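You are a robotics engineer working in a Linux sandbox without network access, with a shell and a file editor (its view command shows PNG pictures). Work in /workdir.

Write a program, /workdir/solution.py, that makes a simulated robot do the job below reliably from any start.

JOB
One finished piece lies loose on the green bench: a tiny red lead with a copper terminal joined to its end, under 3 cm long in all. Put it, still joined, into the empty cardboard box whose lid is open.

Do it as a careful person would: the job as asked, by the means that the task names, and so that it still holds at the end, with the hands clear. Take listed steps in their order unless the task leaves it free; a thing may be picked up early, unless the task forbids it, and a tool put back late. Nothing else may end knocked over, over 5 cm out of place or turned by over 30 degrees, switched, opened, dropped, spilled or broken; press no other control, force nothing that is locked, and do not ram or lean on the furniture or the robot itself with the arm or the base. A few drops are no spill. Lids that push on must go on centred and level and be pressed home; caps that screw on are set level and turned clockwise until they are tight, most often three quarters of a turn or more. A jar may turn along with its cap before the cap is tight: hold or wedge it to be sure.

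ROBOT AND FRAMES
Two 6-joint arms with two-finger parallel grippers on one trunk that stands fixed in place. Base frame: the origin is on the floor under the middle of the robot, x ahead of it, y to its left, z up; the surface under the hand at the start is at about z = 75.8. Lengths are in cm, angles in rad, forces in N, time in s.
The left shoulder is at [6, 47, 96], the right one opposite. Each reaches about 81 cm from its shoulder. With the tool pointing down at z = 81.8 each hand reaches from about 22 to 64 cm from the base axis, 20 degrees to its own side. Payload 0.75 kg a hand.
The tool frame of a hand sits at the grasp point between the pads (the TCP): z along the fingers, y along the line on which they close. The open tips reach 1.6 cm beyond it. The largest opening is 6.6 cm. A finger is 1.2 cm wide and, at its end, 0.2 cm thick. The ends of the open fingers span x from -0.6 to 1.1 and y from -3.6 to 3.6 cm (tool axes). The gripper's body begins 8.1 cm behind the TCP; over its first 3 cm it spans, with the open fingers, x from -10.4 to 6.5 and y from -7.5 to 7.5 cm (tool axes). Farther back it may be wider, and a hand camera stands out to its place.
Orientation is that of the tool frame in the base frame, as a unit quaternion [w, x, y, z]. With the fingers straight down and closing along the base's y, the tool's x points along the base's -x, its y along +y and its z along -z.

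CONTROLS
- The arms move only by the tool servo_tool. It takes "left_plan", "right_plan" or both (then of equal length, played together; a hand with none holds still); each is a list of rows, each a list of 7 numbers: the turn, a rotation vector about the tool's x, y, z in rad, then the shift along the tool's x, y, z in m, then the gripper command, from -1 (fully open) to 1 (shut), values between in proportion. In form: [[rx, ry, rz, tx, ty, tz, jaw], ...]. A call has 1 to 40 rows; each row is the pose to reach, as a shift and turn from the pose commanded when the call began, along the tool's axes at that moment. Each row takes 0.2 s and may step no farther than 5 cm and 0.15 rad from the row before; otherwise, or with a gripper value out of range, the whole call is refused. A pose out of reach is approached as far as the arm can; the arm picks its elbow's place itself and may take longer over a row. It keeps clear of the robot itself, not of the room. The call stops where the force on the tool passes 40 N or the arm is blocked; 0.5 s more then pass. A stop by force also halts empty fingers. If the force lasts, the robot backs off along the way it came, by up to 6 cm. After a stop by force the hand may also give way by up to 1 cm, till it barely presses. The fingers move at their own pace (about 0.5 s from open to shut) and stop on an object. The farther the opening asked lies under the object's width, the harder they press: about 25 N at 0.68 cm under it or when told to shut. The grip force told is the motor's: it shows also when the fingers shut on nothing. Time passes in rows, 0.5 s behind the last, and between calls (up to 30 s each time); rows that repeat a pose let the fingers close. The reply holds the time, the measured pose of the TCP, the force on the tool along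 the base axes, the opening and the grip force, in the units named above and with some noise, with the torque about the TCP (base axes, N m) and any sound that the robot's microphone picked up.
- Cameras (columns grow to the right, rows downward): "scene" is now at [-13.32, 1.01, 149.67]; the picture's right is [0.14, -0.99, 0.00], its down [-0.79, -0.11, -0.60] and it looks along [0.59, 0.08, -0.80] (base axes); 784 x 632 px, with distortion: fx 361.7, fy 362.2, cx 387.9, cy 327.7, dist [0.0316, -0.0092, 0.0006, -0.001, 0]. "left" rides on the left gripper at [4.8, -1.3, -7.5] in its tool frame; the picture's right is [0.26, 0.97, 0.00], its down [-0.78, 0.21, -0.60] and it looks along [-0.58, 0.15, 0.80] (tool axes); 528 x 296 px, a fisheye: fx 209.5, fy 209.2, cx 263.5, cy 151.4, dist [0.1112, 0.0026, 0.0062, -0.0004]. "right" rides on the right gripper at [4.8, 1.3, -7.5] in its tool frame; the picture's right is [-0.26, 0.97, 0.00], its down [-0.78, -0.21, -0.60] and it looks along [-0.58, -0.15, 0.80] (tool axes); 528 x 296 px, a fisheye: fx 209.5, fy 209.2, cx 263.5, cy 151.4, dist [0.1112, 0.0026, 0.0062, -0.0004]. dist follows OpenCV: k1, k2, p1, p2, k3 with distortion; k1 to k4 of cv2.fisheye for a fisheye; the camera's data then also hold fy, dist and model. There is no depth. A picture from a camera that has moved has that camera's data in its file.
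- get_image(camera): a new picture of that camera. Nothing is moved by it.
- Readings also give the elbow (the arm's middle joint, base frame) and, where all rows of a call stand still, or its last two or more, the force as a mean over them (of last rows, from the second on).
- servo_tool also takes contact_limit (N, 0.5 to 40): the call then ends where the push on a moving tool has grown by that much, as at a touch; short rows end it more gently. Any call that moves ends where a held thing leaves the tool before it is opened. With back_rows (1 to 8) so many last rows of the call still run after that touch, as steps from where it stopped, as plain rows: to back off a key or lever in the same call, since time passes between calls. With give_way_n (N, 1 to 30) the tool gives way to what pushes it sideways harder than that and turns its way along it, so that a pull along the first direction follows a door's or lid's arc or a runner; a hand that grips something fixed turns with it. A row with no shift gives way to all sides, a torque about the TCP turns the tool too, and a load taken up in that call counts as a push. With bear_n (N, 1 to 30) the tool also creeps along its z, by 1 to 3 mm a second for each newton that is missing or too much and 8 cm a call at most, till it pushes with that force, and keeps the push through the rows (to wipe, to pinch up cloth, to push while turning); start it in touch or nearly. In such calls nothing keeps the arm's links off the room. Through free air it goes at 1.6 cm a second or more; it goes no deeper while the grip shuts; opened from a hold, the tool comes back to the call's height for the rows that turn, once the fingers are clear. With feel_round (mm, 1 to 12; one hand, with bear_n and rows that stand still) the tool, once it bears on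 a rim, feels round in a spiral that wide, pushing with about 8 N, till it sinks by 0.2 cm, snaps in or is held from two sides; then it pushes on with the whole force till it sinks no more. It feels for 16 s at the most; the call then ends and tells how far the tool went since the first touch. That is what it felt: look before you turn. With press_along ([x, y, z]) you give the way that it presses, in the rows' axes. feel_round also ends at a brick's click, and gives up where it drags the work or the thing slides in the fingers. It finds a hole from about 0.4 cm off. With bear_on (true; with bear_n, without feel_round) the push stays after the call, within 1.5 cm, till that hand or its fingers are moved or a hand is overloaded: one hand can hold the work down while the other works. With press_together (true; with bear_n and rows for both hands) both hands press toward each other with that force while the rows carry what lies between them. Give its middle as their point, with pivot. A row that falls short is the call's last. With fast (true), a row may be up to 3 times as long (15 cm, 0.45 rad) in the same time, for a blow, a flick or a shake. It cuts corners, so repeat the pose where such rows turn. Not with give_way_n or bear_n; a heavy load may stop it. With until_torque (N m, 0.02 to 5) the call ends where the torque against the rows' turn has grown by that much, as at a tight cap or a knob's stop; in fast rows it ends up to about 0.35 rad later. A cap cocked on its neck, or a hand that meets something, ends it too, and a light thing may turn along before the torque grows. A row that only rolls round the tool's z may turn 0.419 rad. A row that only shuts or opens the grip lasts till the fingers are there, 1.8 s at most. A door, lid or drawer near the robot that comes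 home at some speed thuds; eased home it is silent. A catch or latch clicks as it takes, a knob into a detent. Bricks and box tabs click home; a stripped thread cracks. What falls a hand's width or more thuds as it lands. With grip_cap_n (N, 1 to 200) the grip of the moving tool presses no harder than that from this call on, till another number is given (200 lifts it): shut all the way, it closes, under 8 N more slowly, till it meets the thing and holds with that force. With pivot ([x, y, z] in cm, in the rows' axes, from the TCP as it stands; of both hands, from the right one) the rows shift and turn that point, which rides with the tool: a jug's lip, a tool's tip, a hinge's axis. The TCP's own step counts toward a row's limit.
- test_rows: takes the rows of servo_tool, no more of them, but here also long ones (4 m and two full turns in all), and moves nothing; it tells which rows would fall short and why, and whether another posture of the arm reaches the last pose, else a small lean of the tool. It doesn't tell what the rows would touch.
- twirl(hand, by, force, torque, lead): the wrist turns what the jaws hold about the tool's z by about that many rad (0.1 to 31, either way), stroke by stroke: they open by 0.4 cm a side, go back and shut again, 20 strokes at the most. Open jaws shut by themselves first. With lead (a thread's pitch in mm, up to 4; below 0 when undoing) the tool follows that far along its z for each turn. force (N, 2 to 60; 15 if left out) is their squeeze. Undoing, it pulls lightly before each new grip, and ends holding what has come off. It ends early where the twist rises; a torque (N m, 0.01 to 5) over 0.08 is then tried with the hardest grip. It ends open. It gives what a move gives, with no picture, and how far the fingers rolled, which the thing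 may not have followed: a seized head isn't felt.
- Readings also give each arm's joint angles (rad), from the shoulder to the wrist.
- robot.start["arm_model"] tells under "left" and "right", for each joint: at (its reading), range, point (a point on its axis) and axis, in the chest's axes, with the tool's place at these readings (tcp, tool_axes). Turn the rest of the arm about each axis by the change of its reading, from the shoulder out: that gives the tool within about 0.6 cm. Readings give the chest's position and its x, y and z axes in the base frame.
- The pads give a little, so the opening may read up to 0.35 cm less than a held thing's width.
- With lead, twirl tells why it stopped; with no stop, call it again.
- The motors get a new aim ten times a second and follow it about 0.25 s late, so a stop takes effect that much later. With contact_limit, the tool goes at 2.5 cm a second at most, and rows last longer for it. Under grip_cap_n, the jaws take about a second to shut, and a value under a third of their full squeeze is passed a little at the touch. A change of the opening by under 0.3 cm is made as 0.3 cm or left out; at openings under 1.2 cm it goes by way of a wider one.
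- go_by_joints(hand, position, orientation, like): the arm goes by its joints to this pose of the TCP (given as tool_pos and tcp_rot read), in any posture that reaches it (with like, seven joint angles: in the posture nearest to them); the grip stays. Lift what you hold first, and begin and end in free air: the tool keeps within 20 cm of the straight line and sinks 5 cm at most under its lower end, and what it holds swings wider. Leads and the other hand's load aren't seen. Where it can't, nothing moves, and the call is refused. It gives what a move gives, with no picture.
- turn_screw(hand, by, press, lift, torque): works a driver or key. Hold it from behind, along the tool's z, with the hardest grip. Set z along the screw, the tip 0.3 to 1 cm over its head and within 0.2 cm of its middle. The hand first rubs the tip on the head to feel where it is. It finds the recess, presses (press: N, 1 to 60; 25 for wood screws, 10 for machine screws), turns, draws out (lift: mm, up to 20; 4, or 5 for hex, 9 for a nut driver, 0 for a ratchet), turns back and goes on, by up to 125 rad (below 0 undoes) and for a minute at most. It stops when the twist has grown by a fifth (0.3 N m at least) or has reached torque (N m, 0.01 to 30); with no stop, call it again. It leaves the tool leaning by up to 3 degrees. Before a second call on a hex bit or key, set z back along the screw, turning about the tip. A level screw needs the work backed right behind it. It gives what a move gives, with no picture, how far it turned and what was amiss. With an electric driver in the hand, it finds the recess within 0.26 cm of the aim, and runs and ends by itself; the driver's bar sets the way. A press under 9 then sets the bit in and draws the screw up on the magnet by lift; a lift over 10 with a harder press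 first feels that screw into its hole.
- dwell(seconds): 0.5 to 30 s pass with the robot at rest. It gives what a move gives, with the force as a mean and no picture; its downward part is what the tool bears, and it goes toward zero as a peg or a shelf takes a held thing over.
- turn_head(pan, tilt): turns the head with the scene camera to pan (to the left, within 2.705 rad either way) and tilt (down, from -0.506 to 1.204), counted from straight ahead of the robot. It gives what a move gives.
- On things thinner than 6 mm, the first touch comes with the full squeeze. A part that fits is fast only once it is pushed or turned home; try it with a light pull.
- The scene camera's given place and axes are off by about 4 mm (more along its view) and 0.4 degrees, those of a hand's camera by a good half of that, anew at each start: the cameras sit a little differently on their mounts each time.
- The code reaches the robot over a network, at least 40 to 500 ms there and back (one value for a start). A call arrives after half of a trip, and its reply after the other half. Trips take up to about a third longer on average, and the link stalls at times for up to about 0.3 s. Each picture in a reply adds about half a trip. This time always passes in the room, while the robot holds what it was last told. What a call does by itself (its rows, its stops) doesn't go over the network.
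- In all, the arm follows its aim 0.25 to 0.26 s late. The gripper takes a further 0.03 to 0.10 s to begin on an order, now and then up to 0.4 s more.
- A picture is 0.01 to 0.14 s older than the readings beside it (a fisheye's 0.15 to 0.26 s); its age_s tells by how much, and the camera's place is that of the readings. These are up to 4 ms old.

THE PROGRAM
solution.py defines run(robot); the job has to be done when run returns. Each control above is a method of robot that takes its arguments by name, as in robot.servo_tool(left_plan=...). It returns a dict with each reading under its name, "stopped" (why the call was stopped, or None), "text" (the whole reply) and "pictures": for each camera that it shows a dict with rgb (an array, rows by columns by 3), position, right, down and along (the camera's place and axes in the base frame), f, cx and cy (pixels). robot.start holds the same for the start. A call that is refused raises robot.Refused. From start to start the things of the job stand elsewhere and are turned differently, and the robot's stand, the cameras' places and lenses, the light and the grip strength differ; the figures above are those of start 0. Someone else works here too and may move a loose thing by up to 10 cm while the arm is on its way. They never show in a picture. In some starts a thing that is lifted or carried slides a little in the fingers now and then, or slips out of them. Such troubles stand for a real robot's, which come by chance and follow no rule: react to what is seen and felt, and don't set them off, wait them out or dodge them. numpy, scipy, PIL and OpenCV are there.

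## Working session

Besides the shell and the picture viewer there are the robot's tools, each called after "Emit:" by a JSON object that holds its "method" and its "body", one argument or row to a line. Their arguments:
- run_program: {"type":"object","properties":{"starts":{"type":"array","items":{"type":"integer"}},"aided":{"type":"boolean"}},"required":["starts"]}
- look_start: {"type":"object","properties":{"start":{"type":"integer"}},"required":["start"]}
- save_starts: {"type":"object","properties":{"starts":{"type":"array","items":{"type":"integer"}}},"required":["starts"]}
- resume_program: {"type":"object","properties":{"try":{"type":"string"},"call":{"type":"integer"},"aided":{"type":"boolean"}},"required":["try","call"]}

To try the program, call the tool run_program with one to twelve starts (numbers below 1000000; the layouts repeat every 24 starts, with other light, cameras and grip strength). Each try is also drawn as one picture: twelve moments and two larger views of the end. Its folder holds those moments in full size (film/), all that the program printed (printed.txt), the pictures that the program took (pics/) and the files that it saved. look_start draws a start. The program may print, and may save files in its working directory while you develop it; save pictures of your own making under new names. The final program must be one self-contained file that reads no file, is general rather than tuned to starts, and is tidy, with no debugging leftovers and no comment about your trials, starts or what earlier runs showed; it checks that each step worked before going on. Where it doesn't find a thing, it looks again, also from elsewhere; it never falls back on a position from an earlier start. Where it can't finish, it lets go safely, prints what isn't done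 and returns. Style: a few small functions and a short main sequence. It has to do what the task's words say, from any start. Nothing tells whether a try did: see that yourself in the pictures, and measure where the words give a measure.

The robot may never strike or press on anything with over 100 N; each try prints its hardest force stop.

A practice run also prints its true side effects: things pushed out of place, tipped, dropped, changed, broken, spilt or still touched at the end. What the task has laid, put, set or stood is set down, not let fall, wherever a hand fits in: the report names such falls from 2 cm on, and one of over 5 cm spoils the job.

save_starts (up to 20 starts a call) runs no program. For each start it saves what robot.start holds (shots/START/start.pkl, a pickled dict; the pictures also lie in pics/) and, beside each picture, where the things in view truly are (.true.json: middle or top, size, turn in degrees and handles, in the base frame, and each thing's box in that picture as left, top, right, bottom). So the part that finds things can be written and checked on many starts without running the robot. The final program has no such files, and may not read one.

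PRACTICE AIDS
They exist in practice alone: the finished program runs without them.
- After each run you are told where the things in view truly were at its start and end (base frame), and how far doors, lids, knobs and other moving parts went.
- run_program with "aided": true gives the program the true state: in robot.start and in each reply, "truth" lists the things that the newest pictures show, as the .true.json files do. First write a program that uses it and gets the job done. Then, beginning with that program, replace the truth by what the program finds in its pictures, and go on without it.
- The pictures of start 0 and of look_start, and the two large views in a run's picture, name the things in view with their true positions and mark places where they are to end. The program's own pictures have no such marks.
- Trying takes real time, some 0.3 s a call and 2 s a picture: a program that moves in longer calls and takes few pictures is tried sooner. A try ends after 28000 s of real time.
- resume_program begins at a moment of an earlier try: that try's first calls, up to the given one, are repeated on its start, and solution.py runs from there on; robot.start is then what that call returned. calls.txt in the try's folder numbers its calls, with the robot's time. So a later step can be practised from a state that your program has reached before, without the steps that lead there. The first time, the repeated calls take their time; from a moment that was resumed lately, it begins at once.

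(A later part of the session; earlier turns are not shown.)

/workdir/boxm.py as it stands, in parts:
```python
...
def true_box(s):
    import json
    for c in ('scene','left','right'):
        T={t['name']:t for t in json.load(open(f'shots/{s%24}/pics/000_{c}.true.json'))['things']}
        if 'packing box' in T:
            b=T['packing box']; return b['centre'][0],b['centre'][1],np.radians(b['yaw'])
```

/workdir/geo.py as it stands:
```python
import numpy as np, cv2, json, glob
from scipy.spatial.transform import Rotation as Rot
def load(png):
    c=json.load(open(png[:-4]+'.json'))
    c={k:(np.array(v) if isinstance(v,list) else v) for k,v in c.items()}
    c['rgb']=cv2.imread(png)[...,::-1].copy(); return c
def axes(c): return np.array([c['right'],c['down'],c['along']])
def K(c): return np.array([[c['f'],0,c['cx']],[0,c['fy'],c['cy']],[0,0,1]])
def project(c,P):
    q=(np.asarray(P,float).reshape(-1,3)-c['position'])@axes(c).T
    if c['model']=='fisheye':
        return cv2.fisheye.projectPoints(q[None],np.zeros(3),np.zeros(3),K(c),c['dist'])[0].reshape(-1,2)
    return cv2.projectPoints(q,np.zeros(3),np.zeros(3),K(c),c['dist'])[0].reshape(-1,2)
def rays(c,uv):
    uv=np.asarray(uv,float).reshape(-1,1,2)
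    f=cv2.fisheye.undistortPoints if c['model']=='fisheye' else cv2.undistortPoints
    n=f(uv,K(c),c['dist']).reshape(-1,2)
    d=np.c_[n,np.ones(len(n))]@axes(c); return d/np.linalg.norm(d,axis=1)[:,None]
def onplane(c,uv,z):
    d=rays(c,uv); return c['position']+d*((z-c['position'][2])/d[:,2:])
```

```bash
cd /workdir; cat > part_vision.py <<'E'
"""Pick the tiny lead with its terminal off the green bench and set it down in the open box.

Lengths are in cm, angles in rad, and places in the base frame unless stated otherwise.
"""
from collections import namedtuple
from itertools import product

import cv2
import numpy as np
from scipy.optimize import least_squares
from scipy.spatial.transform import Rotation

BENCH_Z = 76.0
PIECE_Z = BENCH_Z + 0.2
SHOULDERS = {"left": np.array([6.0, 47.0, 96.0]), "right": np.array([6.0, -47.0, 96.0])}

# The box in its own frame: origin under its middle, y towards the hinge of the lid.
HALF_WIDTH, HALF_LENGTH, RIM = 4.5, 7.5, 6.5
HINGE = np.array([0.0, HALF_LENGTH, RIM])
LID_AXES = Rotation.from_euler("x", 30, degrees=True).as_matrix()
LID_LENGTH, FLAP = 15.0, 1.4

Box = namedtuple("Box", "x y yaw")
Piece = namedtuple("Piece", "place yaw redness")


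# ---------------------------------------------------------------- geometry

def turn(vector):
    return Rotation.from_rotvec(vector).as_matrix()


def yaw_turn(angle):
    return turn([0.0, 0.0, angle])


def unit(vectors):
    return vectors / np.linalg.norm(vectors, axis=-1, keepdims=True)


def lattice(*values):
    return np.array(list(product(*values)), float)


def from_box(box, points):
    return np.asarray(points) @ yaw_turn(box.yaw).T + [box.x, box.y, BENCH_Z]


def to_box(box, points):
    return (np.asarray(points) - [box.x, box.y, BENCH_Z]) @ yaw_turn(box.yaw)


def from_lid(points):
    return points @ LID_AXES.T + HINGE


# ---------------------------------------------------------------- cameras

def view_axes(pic):
    return np.array([pic["right"], pic["down"], pic["along"]])


def project(pic, points):
    """Pixel columns and rows of points; far outside the picture for points that it can't show."""
    x, y, z = np.moveaxis((points - pic["position"]) @ view_axes(pic).T, -1, 0)
    k = pic["dist"]
    side = np.hypot(x, y) + 1e-9
    angle = np.minimum(np.arctan2(side, z), 1.5)
    if pic["model"] == "fisheye":
        radius, shown = angle * np.polyval([*k[3::-1], 1.0], angle ** 2), angle < 1.1
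    else:
        radius, shown = np.tan(angle) * np.polyval([k[4], k[1], k[0], 1.0], np.tan(angle) ** 2), angle < 1.0
    scale = radius / side
    return (np.where(shown, pic["cx"] + pic["f"] * scale * x, -1e4).astype(np.float32),
            np.where(shown, pic["cy"] + pic["fy"] * scale * y, -1e4).astype(np.float32))


def sample(pic, image, points):
    """Values of an image of this camera at a two-dimensional array of points."""
    return cv2.remap(image, *project(pic, points), cv2.INTER_LINEAR)


def rays(pic, pixels):
    lens = np.array([[pic["f"], 0, pic["cx"]], [0, pic["fy"], pic["cy"]], [0, 0, 1]])
    undistort = cv2.fisheye.undistortPoints if pic["model"] == "fisheye" else cv2.undistortPoints
    flat = undistort(np.float64(pixels).reshape(-1, 1, 2), lens, np.float64(pic["dist"])).reshape(-1, 2)
    return unit(np.c_[flat, np.ones(len(flat))] @ view_axes(pic))


def hsv(rgb):
    return cv2.split(cv2.cvtColor(np.float32(rgb) / 255, cv2.COLOR_RGB2HSV))


def is_bench(rgb):
    hue, sat, val = hsv(rgb)
    return (hue > 110) & (hue < 180) & (sat > 0.2) & (val > 0.14)


def is_card(rgb):
    hue, sat, val = hsv(rgb)
    return ((hue > 35) & (hue < 85) & (sat > 0.2) & (val > 0.35)) | ((val > 0.9) & (sat <= 0.2))


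# ---------------------------------------------------------------- finding the box

def search_box(pic):
    """Rough pose of the open box: card over body and lid, bench around the foot. None if unseen."""
    rgb = cv2.GaussianBlur(pic["rgb"], (0, 0), 0.8)
    card, bench = np.float32(is_card(rgb)), np.float32(is_bench(rgb))
    across, along = np.linspace(-3.9, 3.9, 3), np.linspace(-6.9, 6.9, 5)
    body = lattice(across, along, [0.5, RIM])
    lid = from_lid(lattice(across, np.linspace(2, LID_LENGTH - 0.6, 5), [0]))
    around = np.r_[lattice([-6.5, 6.5], along, [0]), lattice(across, [-9.5], [0])]
    middles = lattice(np.arange(15, 76), np.arange(-45, 46), [BENCH_Z])
    middles = middles[sample(pic, card, middles[:, None] + [0, 0, RIM])[:, 0] > 0.5]
    best_score, best = 0.65, None
    for yaw in np.radians(np.arange(0, 360, 7.5)) if len(middles) else []:
        shares = [sample(pic, image, middles[:, None] + points @ yaw_turn(yaw).T).mean(1)
                  for image, points in ((card - bench, body), (card - bench, lid), (bench, around))]
        scores = np.dot([0.55, 0.45, 0.15], shares)
        if scores.max() > best_score:
            best_score, best = scores.max(), Box(*middles[scores.argmax(), :2], yaw)
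    return best


def angle_outside_box(box, eye, directions):
    """By how much each ray from the eye misses the box with its lid (below zero: it hits)."""
    sides = [-HALF_WIDTH, HALF_WIDTH]
    parts = (lattice(sides, [-HALF_LENGTH, HALF_LENGTH], [0, RIM]),
             from_lid(lattice(sides, [0, LID_LENGTH], [0])),
             from_lid(lattice(sides, [LID_LENGTH], [0, FLAP])))
    misses = []
    for part in parts:
        corners = unit(from_box(box, part) - eye)
        normals = unit(np.cross(corners[:, None], corners)[~np.eye(len(corners), dtype=bool)])
        outline = normals[(normals @ corners.T).max(1) < 1e-9]
        misses.append((directions @ outline.T).max(1))
    return np.min(misses, 0)


def card_border(pic):
    """Pixels halfway up the step from bench to card."""
    rgb = cv2.GaussianBlur(pic["rgb"], (0, 0), 0.8)
    red = np.float32(rgb[..., 0])
    square = np.ones((7, 7), np.uint8)
    near_both = np.ones(red.shape, bool)
    for mask in (is_card(rgb), is_bench(rgb)):
        solid = cv2.morphologyEx(np.uint8(mask), cv2.MORPH_OPEN, np.ones((3, 3), np.uint8))
        near_both &= cv2.dilate(solid, square) > 0
    level = red - (cv2.dilate(red, square) + cv2.erode(red, square)) / 2
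    pixels = []
    for right, down in ((1, 0), (0, 1)):
        beside = np.roll(level, (-down, -right), (0, 1))
        rows, cols = np.nonzero((near_both & (level * beside < 0))[:-1, :-1])
        share = level[rows, cols] / (level - beside)[rows, cols]
        pixels.append(np.c_[cols + right * share, rows + down * share])
    return np.vstack(pixels)


def fit_box(pic, box, slack):
    """Match the box's outline to the picture, with a camera that may be turned by about slack.

    Returns the box, the camera's turn, how much higher the camera is than told, and the length
    of outline that matched (cm).
    """
    border = card_border(pic)
    if len(border) < 20:
        return box, np.eye(3), 0.0, 0.0
    directions = rays(pic, border)
    distance = np.linalg.norm(from_box(box, [0, 0, RIM]) - pic["position"])
    spread = np.array([3.0, 3.0, 0.05, slack, slack, slack, 0.5])

    def misses(change):
        eye = pic["position"] + [0, 0, change[6]]
        return angle_outside_box(Box(*(box + change[:3])), eye, directions @ turn(change[3:6]).T) * pic["f"]

    def errors(change, tolerance):
        miss = misses(change) / tolerance
        return np.r_[0.4 * miss / np.sqrt(1 + miss ** 2), change / spread]

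    change = np.zeros(7)
    widest = pic["f"] * (1.0 / distance + slack)
    directions = directions[np.abs(misses(change)) < 3 * widest]
    for tolerance in np.geomspace(widest, 1.5, 4):
        change = least_squares(errors, change, x_scale=spread, args=(tolerance,), max_nfev=25).x
    matched = np.sum(np.abs(misses(change)) < 1.5) * 0.8 * distance / pic["f"]
    return Box(*(box + change[:3])), turn(change[3:6]), change[6], matched
E
cat > t_box.py <<'E'
from part_vision import *
import geo,boxm,time,sys
for s in range(40):
    c=geo.load(f'shots/{s}/pics/000_scene.png'); t=time.time()
    b=search_box(c); t1=time.time()-t
    T=np.array(boxm.true_box(s))
    if b is None: print(s,None); continue
    f,R,dz,m=fit_box(c,b,0.002)
    e=lambda b:[round(float(v),2) for v in (b.x-T[0],b.y-T[1],(np.degrees(b.yaw-T[2])+180)%360-180)]
    line=f'{s} {e(b)} {e(f)} dz {dz:.2f} m {m:.0f} t {t1:.1f} {time.time()-t-t1:.1f}'
    for h in ('left','right'):
        c=geo.load(f'shots/{s}/pics/000_{h}.png')
        g,R,dz,m=fit_box(c,f,0.07)
        line+=f' | {h} {e(g)} {np.degrees(Rotation.from_matrix(R).as_rotvec()).round(1)} dz {dz:.2f} m {m:.0f}'
    print(line)
E
python3 t_box.py
```

```text
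0 [0.3, 1.5, -3.0] [0.48, 1.19, 0.03] dz -0.04 m 81 t 0.1 0.1 | left [-0.39, 0.19, -1.01] [ 3.5 -3.2  2.6] dz -0.18 m 83 | right [0.14, 1.12, 0.81] [ 0.3  1.9 -1.7] dz -0.01 m 27
1 [-0.4, 0.5, -1.5] [-0.04, -0.08, 0.33] dz 0.09 m 78 t 0.2 0.1 | left [0.23, -0.04, -0.41] [-0.   0.4  1.4] dz 0.50 m 68 | right [-0.02, 0.15, 0.69] [ 2.7  2.3 -0.8] dz 0.08 m 35
2 [0.0, 1.1, -1.0] [0.55, 0.47, -0.1] dz 0.09 m 49 t 0.1 0.1 | left [-0.25, -0.15, 0.06] [ 0.4  0.1 -0.1] dz -0.06 m 34 | right [-0.91, 0.15, -0.95] [-2.8 -0.5  0.9] dz -0.05 m 34
3 [0.0, 0.6, -1.5] [0.16, 0.4, -0.82] dz -0.21 m 58 t 0.1 0.1 | left [-0.12, -1.22, 0.2] [-0.7  2.5 -1.2] dz 0.47 m 41 | right [-0.93, -0.18, 1.34] [ 0.7  0.2 -4.9] dz -0.04 m 67
4 [0.1, 0.2, 3.5] [0.17, 0.23, 0.33] dz 0.20 m 48 t 0.1 0.1 | left [0.15, 0.61, -0.02] [ 1.9 -2.4  0.6] dz -0.35 m 40 | right [0.25, 0.27, -0.57] [-0.6 -1.7  1.8] dz -0.03 m 20
5 [-0.2, -0.3, -2.0] [-0.01, -0.21, 0.15] dz 0.01 m 49 t 0.1 0.1 | left [-0.3, 0.49, 0.26] [-0.7  2.2 -0.3] dz -0.01 m 30 | right [0.87, 0.67, 0.75] [ 2.2  0.2 -1.1] dz 0.16 m 30
6 [-26.0, 3.1, 35.0] [-26.0, 3.04, 34.97] dz 0.00 m 0 t 0.3 0.1 | left [-26.0, 3.04, 34.97] [ 0.  0. -0.] dz -0.00 m 0 | right [-26.0, 3.04, 34.97] [-0.  0.  0.] dz -0.00 m 0
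7 [0.2, -0.1, 2.5] [0.68, 0.23, 0.75] dz 0.31 m 77 t 0.1 0.1 | left [0.19, 0.31, 1.26] [-1.5  0.5 -1. ] dz -0.24 m 62 | right [-0.33, 0.01, 1.23] [-1.9 -1.5 -1.7] dz -0.02 m 29
8 [0.5, -0.7, 2.0] [0.38, -0.14, 0.07] dz 0.02 m 77 t 0.1 0.1 | left [0.0, -0.37, 1.1] [-2.3 -2.5 -1.8] dz -0.12 m 52 | right [1.58, -0.33, 0.28] [3.1 2.7 0.4] dz 0.13 m 55
9 [0.9, 0.3, 0.5] [0.61, 0.74, -0.46] dz -0.55 m 78 t 0.1 0.1 | left [0.18, 0.18, -0.29] [ 0.7 -0.9 -0.1] dz 0.43 m 67 | right [-0.36, -0.22, -0.72] [-0.1 -0.8  0.3] dz 0.02 m 45
10 [0.4, -0.7, -0.5] [0.24, -0.32, -0.12] dz -0.08 m 60 t 0.1 0.1 | left [-0.24, 0.16, 0.31] [ 0.  -1.6 -1. ] dz -0.18 m 53 | right [0.3, -0.11, -0.74] [-1.2  0.5  1.2] dz -0.05 m 41
11 [9.6, 0.8, -174.5] [8.56, 0.45, -174.97] dz -0.09 m 32 t 0.1 0.2 | left [10.36, 0.31, -175.74] [-1.2  9.1  1.7] dz -0.06 m 40 | right [10.21, 1.13, -174.19] [-2.5  0.5 -0.7] dz 0.00 m 16
12 [12.7, -34.2, -4.5] [12.68, -34.0, -4.83] dz 0.00 m 4 t 0.1 0.1 | left [12.68, -34.0, -4.83] [0. 0. 0.] dz 0.00 m 0 | right [12.68, -34.0, -4.83] [0. 0. 0.] dz 0.00 m 0
13 [-1.6, -0.2, 3.5] [-0.33, -0.31, 0.07] dz -0.19 m 45 t 0.1 0.1 | left [-1.22, -0.1, -1.6] [2.3 0.  3.4] dz -0.15 m 21 | right [-0.32, -0.69, 0.58] [ 0.9  0.1 -1. ] dz 0.00 m 26
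14 [0.3, 0.8, -2.0] [0.46, 0.71, 0.14] dz 0.17 m 74 t 0.1 0.1 | left [-0.3, -0.32, -0.13] [1.3 2.6 1.3] dz 0.16 m 64 | right [0.56, 0.03, -0.75] [ 0.4 -0.4  2.2] dz 0.01 m 30
15 [-0.2, 0.5, -2.0] [0.06, -0.07, 0.2] dz -0.15 m 76 t 0.1 0.1 | left [0.32, 0.15, 0.54] [ 2.1 -0.5 -0.8] dz -0.12 m 42 | right [-0.48, -0.11, 0.35] [-0.8 -0.2 -0.6] dz -0.06 m 56
16 [0.7, 0.4, 0.5] [0.3, 0.16, 0.12] dz -0.74 m 79 t 0.1 0.1 | left [-0.33, -0.23, 0.34] [ 1.1 -0.3 -0.2] dz -0.32 m 78 | right [-0.37, 0.05, 0.64] [ 0.3  2.  -1.4] dz -0.05 m 39
17 [0.4, -0.2, 1.0] [0.11, -0.0, 0.29] dz 0.08 m 78 t 0.2 0.1 | left [0.1, 0.67, 0.05] [-3.9  0.5  0.2] dz -0.09 m 64 | right [0.5, 0.01, -1.1] [-1.  -1.6  3. ] dz -0.03 m 32
18 [2.1, 0.2, 2.5] [1.1, 0.04, 0.28] dz -0.18 m 53 t 0.1 0.1 | left [-0.11, 0.92, 1.43] [ 0.5 -0.6 -2.4] dz -0.37 m 42 | right [1.92, -0.67, -0.05] [2.8 1.3 1.6] dz 0.06 m 34
19 [8.1, -3.8, -152.0] [9.27, -4.01, -155.14] dz -0.11 m 15 t 0.1 0.2 | left [4.55, -2.25, -158.92] [0.5 3.  6.2] dz -0.18 m 32 | right [8.7, -3.58, -156.54] [-1.3  2.7  2.1] dz -0.03 m 14
20 [4.8, 0.7, 133.5] [4.38, 0.65, 134.09] dz 0.00 m 10 t 0.1 0.2 | left [2.72, 4.58, 133.03] [-5.  10.4 -1.2] dz -0.10 m 13 | right [5.45, -0.49, 133.95] [2.9 1.1 1.8] dz -0.02 m 9
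21 [0.1, -0.1, 2.5] [-0.24, -0.05, 0.62] dz -0.08 m 46 t 0.1 0.1 | left [-0.03, 1.27, 0.78] [-2.5  1.2 -0.6] dz -0.16 m 47 | right [-0.61, -0.3, 0.89] [-0.8 -0.  -0.7] dz -0.11 m 33
22 [-0.5, 0.4, -4.0] [0.52, -0.01, 0.42] dz -0.02 m 65 t 0.1 0.1 | left [-0.36, 0.5, 0.18] [0.4 0.2 0.5] dz -0.15 m 38 | right [0.2, -0.93, 0.41] [1.  0.4 0.1] dz -0.02 m 40
23 [0.8, -0.3, -4.0] [0.53, -0.09, -1.51] dz -0.11 m 67 t 0.1 0.1 | left [-0.28, 0.05, -0.95] [ 1.8 -1.3 -1.1] dz 0.07 m 50 | right [-0.15, -0.18, -1.15] [ 0.3  1.8 -1. ] dz -0.01 m 63
24 [-0.7, -0.5, -3.0] [0.09, -0.61, 0.43] dz 0.05 m 80 t 0.1 0.1 | left [-1.13, -1.12, -0.72] [ 1.1 -2.8  2.6] dz -0.15 m 77 | right [-0.24, 0.34, 1.09] [ 0.1  1.9 -1.9] dz 0.02 m 28
25 [-0.4, -0.5, -1.5] [-0.08, -0.6, -0.46] dz -0.25 m 84 t 0.2 0.1 | left [-0.42, -1.02, -0.86] [-0.5  1.6  1. ] dz -0.12 m 56 | right [-0.22, 0.12, -0.01] [ 3.5  2.8 -1.2] dz 0.30 m 61
26 [1.0, 0.1, -1.0] [1.02, -0.03, -0.03] dz -0.27 m 50 t 0.1 0.1 | left [0.51, -0.13, 0.03] [ 1.  -0.1  0. ] dz 0.15 m 32 | right [-0.11, -0.01, -0.33] [-1.7 -1.2 -0.1] dz -0.02 m 39
27 [0.0, 0.6, -1.5] [0.04, 0.93, -0.9] dz -0.06 m 68 t 0.1 0.1 | left [-0.13, -0.49, -0.17] [-0.3  2.1 -1. ] dz 0.10 m 34 | right [-0.49, 0.28, 1.18] [ 0.8  0.1 -4.1] dz 0.35 m 65
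28 [1.1, 0.2, 3.5] [0.82, 0.46, 0.82] dz -0.09 m 54 t 0.1 0.1 | left [-0.05, 0.68, 0.36] [ 1.9 -2.4  0.8] dz -0.34 m 38 | right [0.09, 0.28, -0.41] [-0.6 -1.9  1.8] dz -0.02 m 29
29 [-0.2, 0.7, -2.0] [0.2, 0.68, 0.58] dz -0.17 m 49 t 0.1 0.1 | left [0.19, -0.16, 0.77] [-1.1  1.8 -0.1] dz 0.16 m 36 | right [0.62, 0.79, 0.91] [ 2.8  1.  -0.4] dz 0.09 m 46
30 [3.0, 4.1, 147.5] [2.55, 4.26, 148.4] dz -0.01 m 9 t 0.1 0.2 | left [3.7, 4.15, 149.01] [-0.2  2.  -1.1] dz -0.04 m 11 | right [3.17, 2.52, 147.27] [4.5 1.1 4.2] dz 0.00 m 7
31 [0.2, 0.9, 2.5] [0.38, 0.75, 1.29] dz 0.33 m 75 t 0.1 0.1 | left [0.37, 0.3, 1.46] [-1.3  0.2 -0.3] dz -0.36 m 62 | right [-0.47, 0.09, 1.62] [-1.7 -1.4 -1.2] dz -0.03 m 32
32 [-0.5, -0.7, 2.0] [0.2, -0.69, -0.09] dz 0.24 m 84 t 0.1 0.1 | left [0.41, 0.88, 0.72] [ 0.4 -2.7 -2.1] dz 0.03 m 51 | right [1.84, -0.01, 0.14] [3.4 2.6 0.1] dz 0.30 m 58
33 [-0.1, 0.3, 0.5] [0.43, 0.55, -0.18] dz 0.28 m 76 t 0.2 0.1 | left [-0.25, -0.64, 0.08] [-0.1 -0.7  0.2] dz 0.06 m 66 | right [-0.58, -0.37, -0.44] [-0.4 -0.3  0.2] dz 0.04 m 64
34 [-0.6, -0.7, -0.5] [0.21, -0.36, 0.27] dz -0.02 m 63 t 0.2 0.1 | left [0.14, 0.23, 0.68] [ 0.2 -1.8 -0.8] dz -0.16 m 34 | right [0.86, -0.44, -0.25] [-1.4  0.5  1.5] dz -0.04 m 35
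35 [10.6, 0.8, -174.5] [9.31, 0.45, -175.66] dz -0.02 m 32 t 0.1 0.2 | left [10.97, -0.41, -175.41] [-1.7  8.   0.1] dz -0.16 m 38 | right [7.91, 0.89, -176.37] [-2.4 -1.6 -0.2] dz -0.05 m 14
36 [-1.3, -0.2, 3.0] [-0.12, -0.12, -0.1] dz 0.10 m 43 t 0.1 0.1 | left [-0.63, 0.81, 0.43] [ 0.7 -0.4 -1. ] dz -0.27 m 24 | right [0.32, -0.01, 0.54] [ 2.7  1.7 -0.8] dz 0.08 m 20
37 [-0.6, 0.8, 3.5] [-0.27, 0.33, -0.16] dz 0.00 m 42 t 0.1 0.1 | left [-0.49, -0.49, -1.77] [ 1.2 -0.7  3.4] dz -0.01 m 24 | right [-0.14, 0.31, 0.27] [ 2.  -0.1 -0.7] dz 0.05 m 24
38 [0.3, 0.8, -2.0] [0.49, 0.29, 0.48] dz -0.12 m 65 t 0.1 0.1 | left [-0.72, -0.78, 0.08] [1.1 2.7 1.6] dz 0.02 m 64 | right [0.46, -0.1, -0.56] [ 0.2 -0.5  2.2] dz 0.01 m 22
39 [1.8, -0.5, -2.0] [1.47, -0.43, -0.48] dz 0.04 m 80 t 0.1 0.1 | left [0.57, -0.37, 0.17] [ 1.6 -0.6 -1.2] dz -0.00 m 42 | right [-0.08, -0.57, -0.27] [-1.6 -0.6 -1.6] dz 0.07 m 44
```

```bash
cd /workdir; cat > part_piece.py <<'E'


# ---------------------------------------------------------------- finding the piece

def find_pieces(pic, middle, span, step):
    """Slivers with a red part that lie alone on the bench within span of middle, reddest first."""
    ticks = np.arange(-span, span, step)
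    places = np.stack(np.broadcast_arrays(middle[0] + ticks[:, None], middle[1] + ticks, PIECE_Z), -1)
    top = sample(pic, pic["rgb"], places)
    ground = cv2.medianBlur(top, int(1.0 / step) * 2 + 1)
    excess = cv2.GaussianBlur(np.float32(top) - ground, (0, 0), 0.8) / (ground[..., 1:2] + 20.0)
    warm, red = excess[..., 0], excess[..., 0] - excess[..., 1:].mean(-1)
    bench = is_bench(ground)
    gap = np.ones((int(0.3 / step),) * 2, np.uint8)
    blobs = cv2.morphologyEx(np.uint8((warm > 0.13) & bench & (warm > 0.3 * cv2.dilate(warm, gap, iterations=3))),
                             cv2.MORPH_CLOSE, gap)
    count, labels, stats, _ = cv2.connectedComponentsWithStats(blobs)
    pieces = []
    for label in range(1, count):
        left, upper, width, height, area = stats[label]
        if not 0.15 < area * step ** 2 < 3.5:
            continue
        pad = int(0.8 / step)
        window = np.s_[max(upper - pad, 0):upper + height + pad, max(left - pad, 0):left + width + pad]
        blob = labels[window] == label
        distance = cv2.distanceTransform(np.uint8(~blob), cv2.DIST_L2, 3) * step
        alone = is_bench(top[window])[(distance > 0.4) & (distance < 0.8)].mean()
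        points, redness = places[window][blob], red[window][blob]
        sizes, axes = np.linalg.eigh(np.cov(points[:, :2].T))
        thickness, length = np.sqrt(12 * np.abs(sizes))
        pieces.append(dict(place=points.mean(0),alone=alone,length=length,thick=thickness,red=redness.max(),warm=warm[window][blob].max(),yaw=np.degrees(np.arctan2(*axes[::-1,1]))%180))
    return sorted(pieces, key=lambda p: -p['red'])
E
cat part_vision.py part_piece.py > vis.py
cat > t_piece.py <<'E'
from vis import *
import geo,boxm,time,sys,json
def true_piece(s):
    s%=24
    if s in (6,20): return np.array([45,-8.])
    for k in (s,s+24):
      for c in ('scene','left','right'):
        try: T={t['name']:t for t in json.load(open(f'shots/{k}/pics/000_{c}.true.json'))['things']}
        except: continue
        if 'power bank' in T: return np.array(T['power bank']['centre'][:2])+[2.2,-42]
f=lambda p:'(%.1f,%.1f) al %.2f L %.1f T %.1f red %.2f warm %.2f yaw %.0f'%(*p['place'][:2],p['alone'],p['length'],p['thick'],p['red'],p['warm'],p['yaw'])
if __name__=='__main__':
  for s in range(40):
    c=geo.load(f'shots/{s}/pics/000_scene.png'); t=time.time()
    P=find_pieces(c,[50,10],60,0.1); T=true_piece(s)
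    hit=[p for p in P if np.linalg.norm(p['place'][:2]-T)<(2 if s%24 not in (6,20) else 6)]
    oth=[p for p in P if not any(p is h for h in hit) and p['alone']>0.7 and 1<p['length']<4]
    print(s,'%.1f'%(time.time()-t),T,[f(p) for p in hit],'  OTHERS',[f(p) for p in oth[:2]])
E
python3 t_piece.py
```

```text
0 0.3 [37.7 -5. ] ['(38.3,-3.9) al 1.00 L 2.5 T 0.6 red 0.50 warm 0.61 yaw 2']   OTHERS ['(67.0,49.0) al 0.72 L 1.1 T 0.7 red 0.32 warm 0.73 yaw 151', '(40.2,48.2) al 0.99 L 2.1 T 1.7 red 0.28 warm 1.29 yaw 40']
1 0.2 [ 32.7 -10. ] ['(32.9,-10.0) al 1.00 L 2.5 T 0.7 red 0.40 warm 0.56 yaw 3']   OTHERS ['(56.4,34.7) al 0.73 L 1.0 T 0.8 red 0.23 warm 0.51 yaw 121', '(34.1,41.6) al 1.00 L 1.8 T 1.4 red 0.20 warm 1.39 yaw 45']
2 0.2 [ 27.7 -10. ] ['(28.2,-9.6) al 1.00 L 2.6 T 0.7 red 0.45 warm 0.55 yaw 3']   OTHERS ['(29.8,42.3) al 0.95 L 1.8 T 1.5 red 0.22 warm 1.67 yaw 29', '(50.7,69.3) al 1.00 L 1.6 T 0.5 red 0.19 warm 0.44 yaw 48']
3 0.2 [32.7 -5. ] ['(33.0,-4.5) al 1.00 L 2.4 T 0.7 red 0.47 warm 0.49 yaw 0']   OTHERS ['(35.0,47.4) al 0.99 L 2.2 T 1.8 red 0.21 warm 1.02 yaw 46', '(71.1,-15.4) al 0.76 L 1.8 T 1.1 red 0.19 warm 0.38 yaw 89']
4 0.2 [ 32.7 -15. ] ['(32.7,-14.6) al 1.00 L 2.3 T 0.7 red 0.48 warm 0.65 yaw 178']   OTHERS ['(36.6,28.9) al 0.73 L 1.3 T 0.5 red 0.47 warm 0.82 yaw 137', '(34.7,37.0) al 0.98 L 1.7 T 1.5 red 0.26 warm 1.60 yaw 42']
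5 0.2 [ 37.7 -10. ] ['(37.9,-10.1) al 1.00 L 2.3 T 0.7 red 0.25 warm 0.36 yaw 178']   OTHERS ['(39.9,41.4) al 0.96 L 2.4 T 1.9 red 0.21 warm 0.86 yaw 29', '(58.3,64.5) al 1.00 L 1.1 T 0.3 red 0.12 warm 0.25 yaw 37']
6 0.2 [45. -8.] ['(45.0,-8.6) al 1.00 L 2.6 T 0.7 red 0.27 warm 0.73 yaw 139']   OTHERS ['(65.7,-42.9) al 0.74 L 2.1 T 1.2 red 0.16 warm 0.48 yaw 32', '(83.9,27.1) al 0.97 L 2.6 T 1.7 red 0.12 warm 0.82 yaw 5']
7 0.2 [ 32.7 -10. ] ['(33.2,-9.7) al 1.00 L 2.3 T 0.7 red 0.47 warm 0.52 yaw 180']   OTHERS ['(34.9,41.8) al 0.98 L 1.9 T 1.5 red 0.22 warm 1.42 yaw 40', '(55.9,67.8) al 0.99 L 2.2 T 0.5 red 0.20 warm 0.47 yaw 41']
8 0.2 [ 37.7 -15. ] ['(38.0,-15.0) al 1.00 L 2.5 T 0.7 red 0.32 warm 0.44 yaw 179']   OTHERS ['(39.9,36.8) al 0.99 L 2.2 T 1.8 red 0.22 warm 0.98 yaw 33', '(61.5,62.3) al 0.98 L 1.6 T 0.5 red 0.18 warm 0.38 yaw 42']
9 0.2 [32.7 -5. ] ['(33.7,-4.2) al 1.00 L 2.5 T 0.7 red 0.39 warm 0.42 yaw 1']   OTHERS ['(54.7,35.0) al 0.76 L 1.2 T 0.8 red 0.28 warm 0.53 yaw 144', '(36.0,48.5) al 0.97 L 2.1 T 1.6 red 0.19 warm 0.98 yaw 27']
10 0.3 [ 27.7 -10. ] ['(27.9,-10.3) al 1.00 L 2.3 T 0.6 red 0.32 warm 0.42 yaw 178']   OTHERS ['(29.9,41.5) al 0.99 L 1.9 T 1.6 red 0.31 warm 1.46 yaw 28', '(48.0,24.8) al 1.00 L 1.4 T 0.5 red 0.18 warm 0.57 yaw 1']
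11 0.2 [ 32.7 -15. ] ['(32.8,-15.1) al 1.00 L 2.3 T 0.7 red 0.33 warm 0.42 yaw 179']   OTHERS ['(34.7,36.9) al 0.97 L 2.1 T 1.7 red 0.27 warm 1.06 yaw 35', '(55.7,62.5) al 0.95 L 2.1 T 0.5 red 0.20 warm 0.49 yaw 39']
12 0.2 [ 32.7 -15. ] ['(32.1,-14.9) al 1.00 L 2.2 T 0.6 red 0.29 warm 0.45 yaw 0']   OTHERS ['(34.0,37.0) al 0.99 L 2.1 T 1.7 red 0.25 warm 1.14 yaw 47', '(70.3,-26.0) al 0.75 L 1.7 T 1.0 red 0.21 warm 0.37 yaw 104']
13 0.2 [ 32.7 -15. ] ['(32.6,-15.3) al 1.00 L 2.3 T 0.6 red 0.39 warm 0.52 yaw 177']   OTHERS ['(34.3,36.6) al 0.99 L 2.0 T 1.6 red 0.27 warm 1.33 yaw 42', '(70.7,-26.4) al 0.77 L 1.6 T 1.1 red 0.24 warm 0.41 yaw 101']
14 0.2 [37.7 -5. ] ['(38.2,-4.4) al 1.00 L 2.6 T 0.7 red 0.46 warm 0.62 yaw 3']   OTHERS ['(71.8,39.5) al 0.75 L 1.1 T 0.8 red 0.28 warm 0.47 yaw 152', '(39.8,47.5) al 0.96 L 1.8 T 1.4 red 0.21 warm 1.42 yaw 32']
15 0.2 [ 32.7 -10. ] ['(32.9,-10.0) al 1.00 L 2.4 T 0.6 red 0.37 warm 0.48 yaw 2']   OTHERS ['(34.4,41.9) al 0.98 L 1.9 T 1.5 red 0.28 warm 1.26 yaw 45', '(52.7,25.3) al 1.00 L 1.4 T 0.5 red 0.20 warm 0.30 yaw 1']
16 0.2 [27.7 -5. ] ['(28.5,-4.9) al 1.00 L 2.5 T 0.6 red 0.50 warm 0.68 yaw 179']   OTHERS ['(30.5,47.7) al 0.96 L 2.3 T 1.7 red 0.27 warm 1.17 yaw 45', '(60.7,29.5) al 0.71 L 1.0 T 0.8 red 0.20 warm 0.60 yaw 122']
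17 0.2 [ 37.7 -15. ] ['(37.8,-14.9) al 1.00 L 2.7 T 0.7 red 0.43 warm 0.64 yaw 2']   OTHERS ['(54.3,28.8) al 0.71 L 1.2 T 0.7 red 0.35 warm 0.61 yaw 145', '(39.7,36.8) al 1.00 L 1.9 T 1.5 red 0.26 warm 1.21 yaw 23']
18 0.2 [ 32.7 -10. ] ['(34.0,-10.0) al 1.00 L 2.2 T 0.6 red 0.29 warm 0.41 yaw 0']   OTHERS ['(35.5,41.9) al 0.97 L 1.9 T 1.5 red 0.31 warm 1.42 yaw 42', '(72.9,-21.1) al 0.76 L 1.9 T 1.0 red 0.21 warm 0.59 yaw 88']
19 0.2 [37.7 -5. ] ['(37.5,-4.4) al 1.00 L 2.4 T 0.7 red 0.47 warm 0.64 yaw 2']   OTHERS ['(39.4,47.5) al 0.88 L 1.9 T 1.6 red 0.24 warm 1.53 yaw 31', '(57.8,31.0) al 0.75 L 2.0 T 0.7 red 0.15 warm 0.45 yaw 20']
20 0.2 [45. -8.] []   OTHERS ['(44.0,-1.3) al 1.00 L 2.5 T 0.8 red 0.35 warm 0.55 yaw 136', '(63.8,-35.0) al 0.72 L 2.0 T 1.1 red 0.25 warm 0.49 yaw 35']
21 0.2 [ 27.7 -15. ] ['(27.8,-15.1) al 1.00 L 2.6 T 0.6 red 0.45 warm 0.64 yaw 2']   OTHERS ['(28.9,36.5) al 0.96 L 1.9 T 1.6 red 0.21 warm 1.29 yaw 34', '(66.1,-26.1) al 0.76 L 1.9 T 1.1 red 0.19 warm 0.66 yaw 90']
22 0.2 [ 37.7 -10. ] ['(38.5,-9.8) al 1.00 L 2.5 T 0.7 red 0.44 warm 0.65 yaw 1']   OTHERS ['(50.6,30.1) al 0.73 L 1.2 T 0.6 red 0.38 warm 0.62 yaw 142', '(40.1,41.8) al 0.97 L 1.9 T 1.6 red 0.25 warm 1.45 yaw 40']
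23 0.2 [32.7 -5. ] ['(33.1,-5.0) al 1.00 L 2.1 T 0.6 red 0.27 warm 0.33 yaw 3']   OTHERS ['(35.5,47.2) al 1.00 L 2.3 T 1.8 red 0.21 warm 0.72 yaw 43', '(53.5,30.2) al 1.00 L 1.3 T 0.6 red 0.15 warm 0.28 yaw 177']
24 0.2 [37.7 -5. ] ['(37.8,-5.6) al 1.00 L 2.5 T 0.7 red 0.34 warm 0.50 yaw 180']   OTHERS ['(39.6,46.1) al 0.97 L 2.2 T 1.8 red 0.25 warm 1.10 yaw 42', '(57.6,69.2) al 1.00 L 1.5 T 0.6 red 0.23 warm 0.61 yaw 36']
25 0.2 [ 32.7 -10. ] ['(32.7,-10.5) al 1.00 L 2.4 T 0.7 red 0.29 warm 0.40 yaw 0']   OTHERS ['(58.0,34.2) al 0.76 L 1.1 T 0.8 red 0.19 warm 0.45 yaw 147', '(58.2,69.1) al 0.86 L 1.9 T 0.5 red 0.18 warm 0.45 yaw 34']
26 0.2 [ 27.7 -10. ] ['(28.9,-10.2) al 1.00 L 2.6 T 0.7 red 0.49 warm 0.57 yaw 1']   OTHERS ['(30.4,42.3) al 0.97 L 2.1 T 1.7 red 0.25 warm 1.41 yaw 38', '(51.0,69.2) al 0.90 L 2.2 T 0.6 red 0.24 warm 0.50 yaw 43']
27 0.2 [32.7 -5. ] ['(32.8,-4.0) al 1.00 L 2.5 T 0.7 red 0.54 warm 0.63 yaw 180']   OTHERS ['(34.8,47.9) al 0.97 L 1.9 T 1.5 red 0.25 warm 1.77 yaw 41', '(52.7,31.3) al 1.00 L 1.4 T 0.5 red 0.21 warm 0.52 yaw 6']
28 0.2 [ 32.7 -15. ] ['(33.6,-14.4) al 1.00 L 2.5 T 0.7 red 0.33 warm 0.50 yaw 1']   OTHERS ['(38.6,30.1) al 0.72 L 1.2 T 0.6 red 0.30 warm 0.51 yaw 143', '(35.5,37.5) al 1.00 L 2.1 T 1.6 red 0.26 warm 1.19 yaw 42']
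29 0.2 [ 37.7 -10. ] ['(38.2,-9.2) al 1.00 L 2.5 T 0.7 red 0.35 warm 0.51 yaw 179']   OTHERS ['(39.8,42.5) al 0.99 L 2.4 T 1.8 red 0.19 warm 0.97 yaw 36', '(57.7,26.1) al 1.00 L 1.1 T 0.6 red 0.16 warm 0.37 yaw 9']
30 0.3 [45. -8.] ['(44.1,-8.1) al 1.00 L 2.4 T 0.8 red 0.31 warm 0.46 yaw 137']   OTHERS ['(83.2,2.7) al 1.00 L 1.4 T 0.8 red 0.11 warm 0.29 yaw 168', '(76.1,6.9) al 1.00 L 2.9 T 0.3 red -0.05 warm 0.18 yaw 93']
31 0.2 [ 32.7 -10. ] ['(33.1,-9.2) al 1.00 L 2.2 T 0.6 red 0.30 warm 0.39 yaw 179']   OTHERS ['(34.4,42.3) al 1.00 L 2.0 T 1.6 red 0.18 warm 1.32 yaw 40', '(55.2,68.4) al 1.00 L 1.5 T 0.4 red 0.10 warm 0.34 yaw 43']
32 0.2 [ 37.7 -15. ] ['(37.5,-15.5) al 1.00 L 2.5 T 0.8 red 0.35 warm 0.42 yaw 178']   OTHERS ['(39.7,36.1) al 0.98 L 2.4 T 1.9 red 0.20 warm 0.70 yaw 36', '(74.6,-13.8) al 0.71 L 1.1 T 0.5 red 0.12 warm 0.19 yaw 94']
33 0.2 [32.7 -5. ] ['(32.9,-4.2) al 1.00 L 2.4 T 0.6 red 0.30 warm 0.43 yaw 2']   OTHERS ['(35.1,47.2) al 0.99 L 1.9 T 1.5 red 0.23 warm 1.04 yaw 42', '(52.8,34.2) al 0.76 L 1.1 T 0.9 red 0.22 warm 0.42 yaw 178']
34 0.2 [ 27.7 -10. ] ['(27.9,-10.3) al 1.00 L 2.3 T 0.6 red 0.36 warm 0.54 yaw 180']   OTHERS ['(47.2,64.7) al 0.99 L 1.2 T 0.6 red 0.34 warm 0.81 yaw 38', '(66.0,-21.3) al 0.79 L 1.6 T 1.1 red 0.24 warm 0.48 yaw 96']
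35 0.2 [ 32.7 -15. ] ['(33.6,-15.0) al 1.00 L 2.6 T 0.8 red 0.40 warm 0.57 yaw 1']   OTHERS ['(35.9,37.0) al 1.00 L 2.1 T 1.7 red 0.22 warm 1.33 yaw 24', '(57.8,63.2) al 1.00 L 1.0 T 0.3 red 0.10 warm 0.20 yaw 45']
36 0.2 [ 32.7 -15. ] ['(32.6,-15.0) al 1.00 L 2.6 T 0.7 red 0.41 warm 0.55 yaw 1']   OTHERS ['(34.3,36.5) al 0.91 L 2.0 T 1.6 red 0.27 warm 1.22 yaw 37', '(52.5,20.1) al 1.00 L 1.5 T 0.5 red 0.25 warm 0.37 yaw 0']
37 0.2 [ 32.7 -15. ] ['(32.5,-14.6) al 1.00 L 2.4 T 0.6 red 0.52 warm 0.61 yaw 180']   OTHERS ['(34.4,37.0) al 0.99 L 1.8 T 1.6 red 0.24 warm 1.43 yaw 33', '(52.4,20.5) al 1.00 L 1.1 T 0.4 red 0.20 warm 0.38 yaw 4']
38 0.2 [37.7 -5. ] ['(38.3,-4.7) al 1.00 L 2.4 T 0.7 red 0.26 warm 0.40 yaw 178']   OTHERS ['(40.1,47.4) al 0.97 L 2.5 T 1.8 red 0.23 warm 0.82 yaw 34', '(101.1,25.4) al 0.72 L 1.3 T 0.8 red 0.08 warm 0.37 yaw 4']
39 0.2 [ 32.7 -10. ] ['(34.0,-10.5) al 1.00 L 2.6 T 0.7 red 0.38 warm 0.53 yaw 1']   OTHERS ['(35.9,41.8) al 0.99 L 2.0 T 1.6 red 0.21 warm 1.33 yaw 38', '(57.0,68.2) al 1.00 L 2.0 T 0.5 red 0.16 warm 0.43 yaw 42']
```

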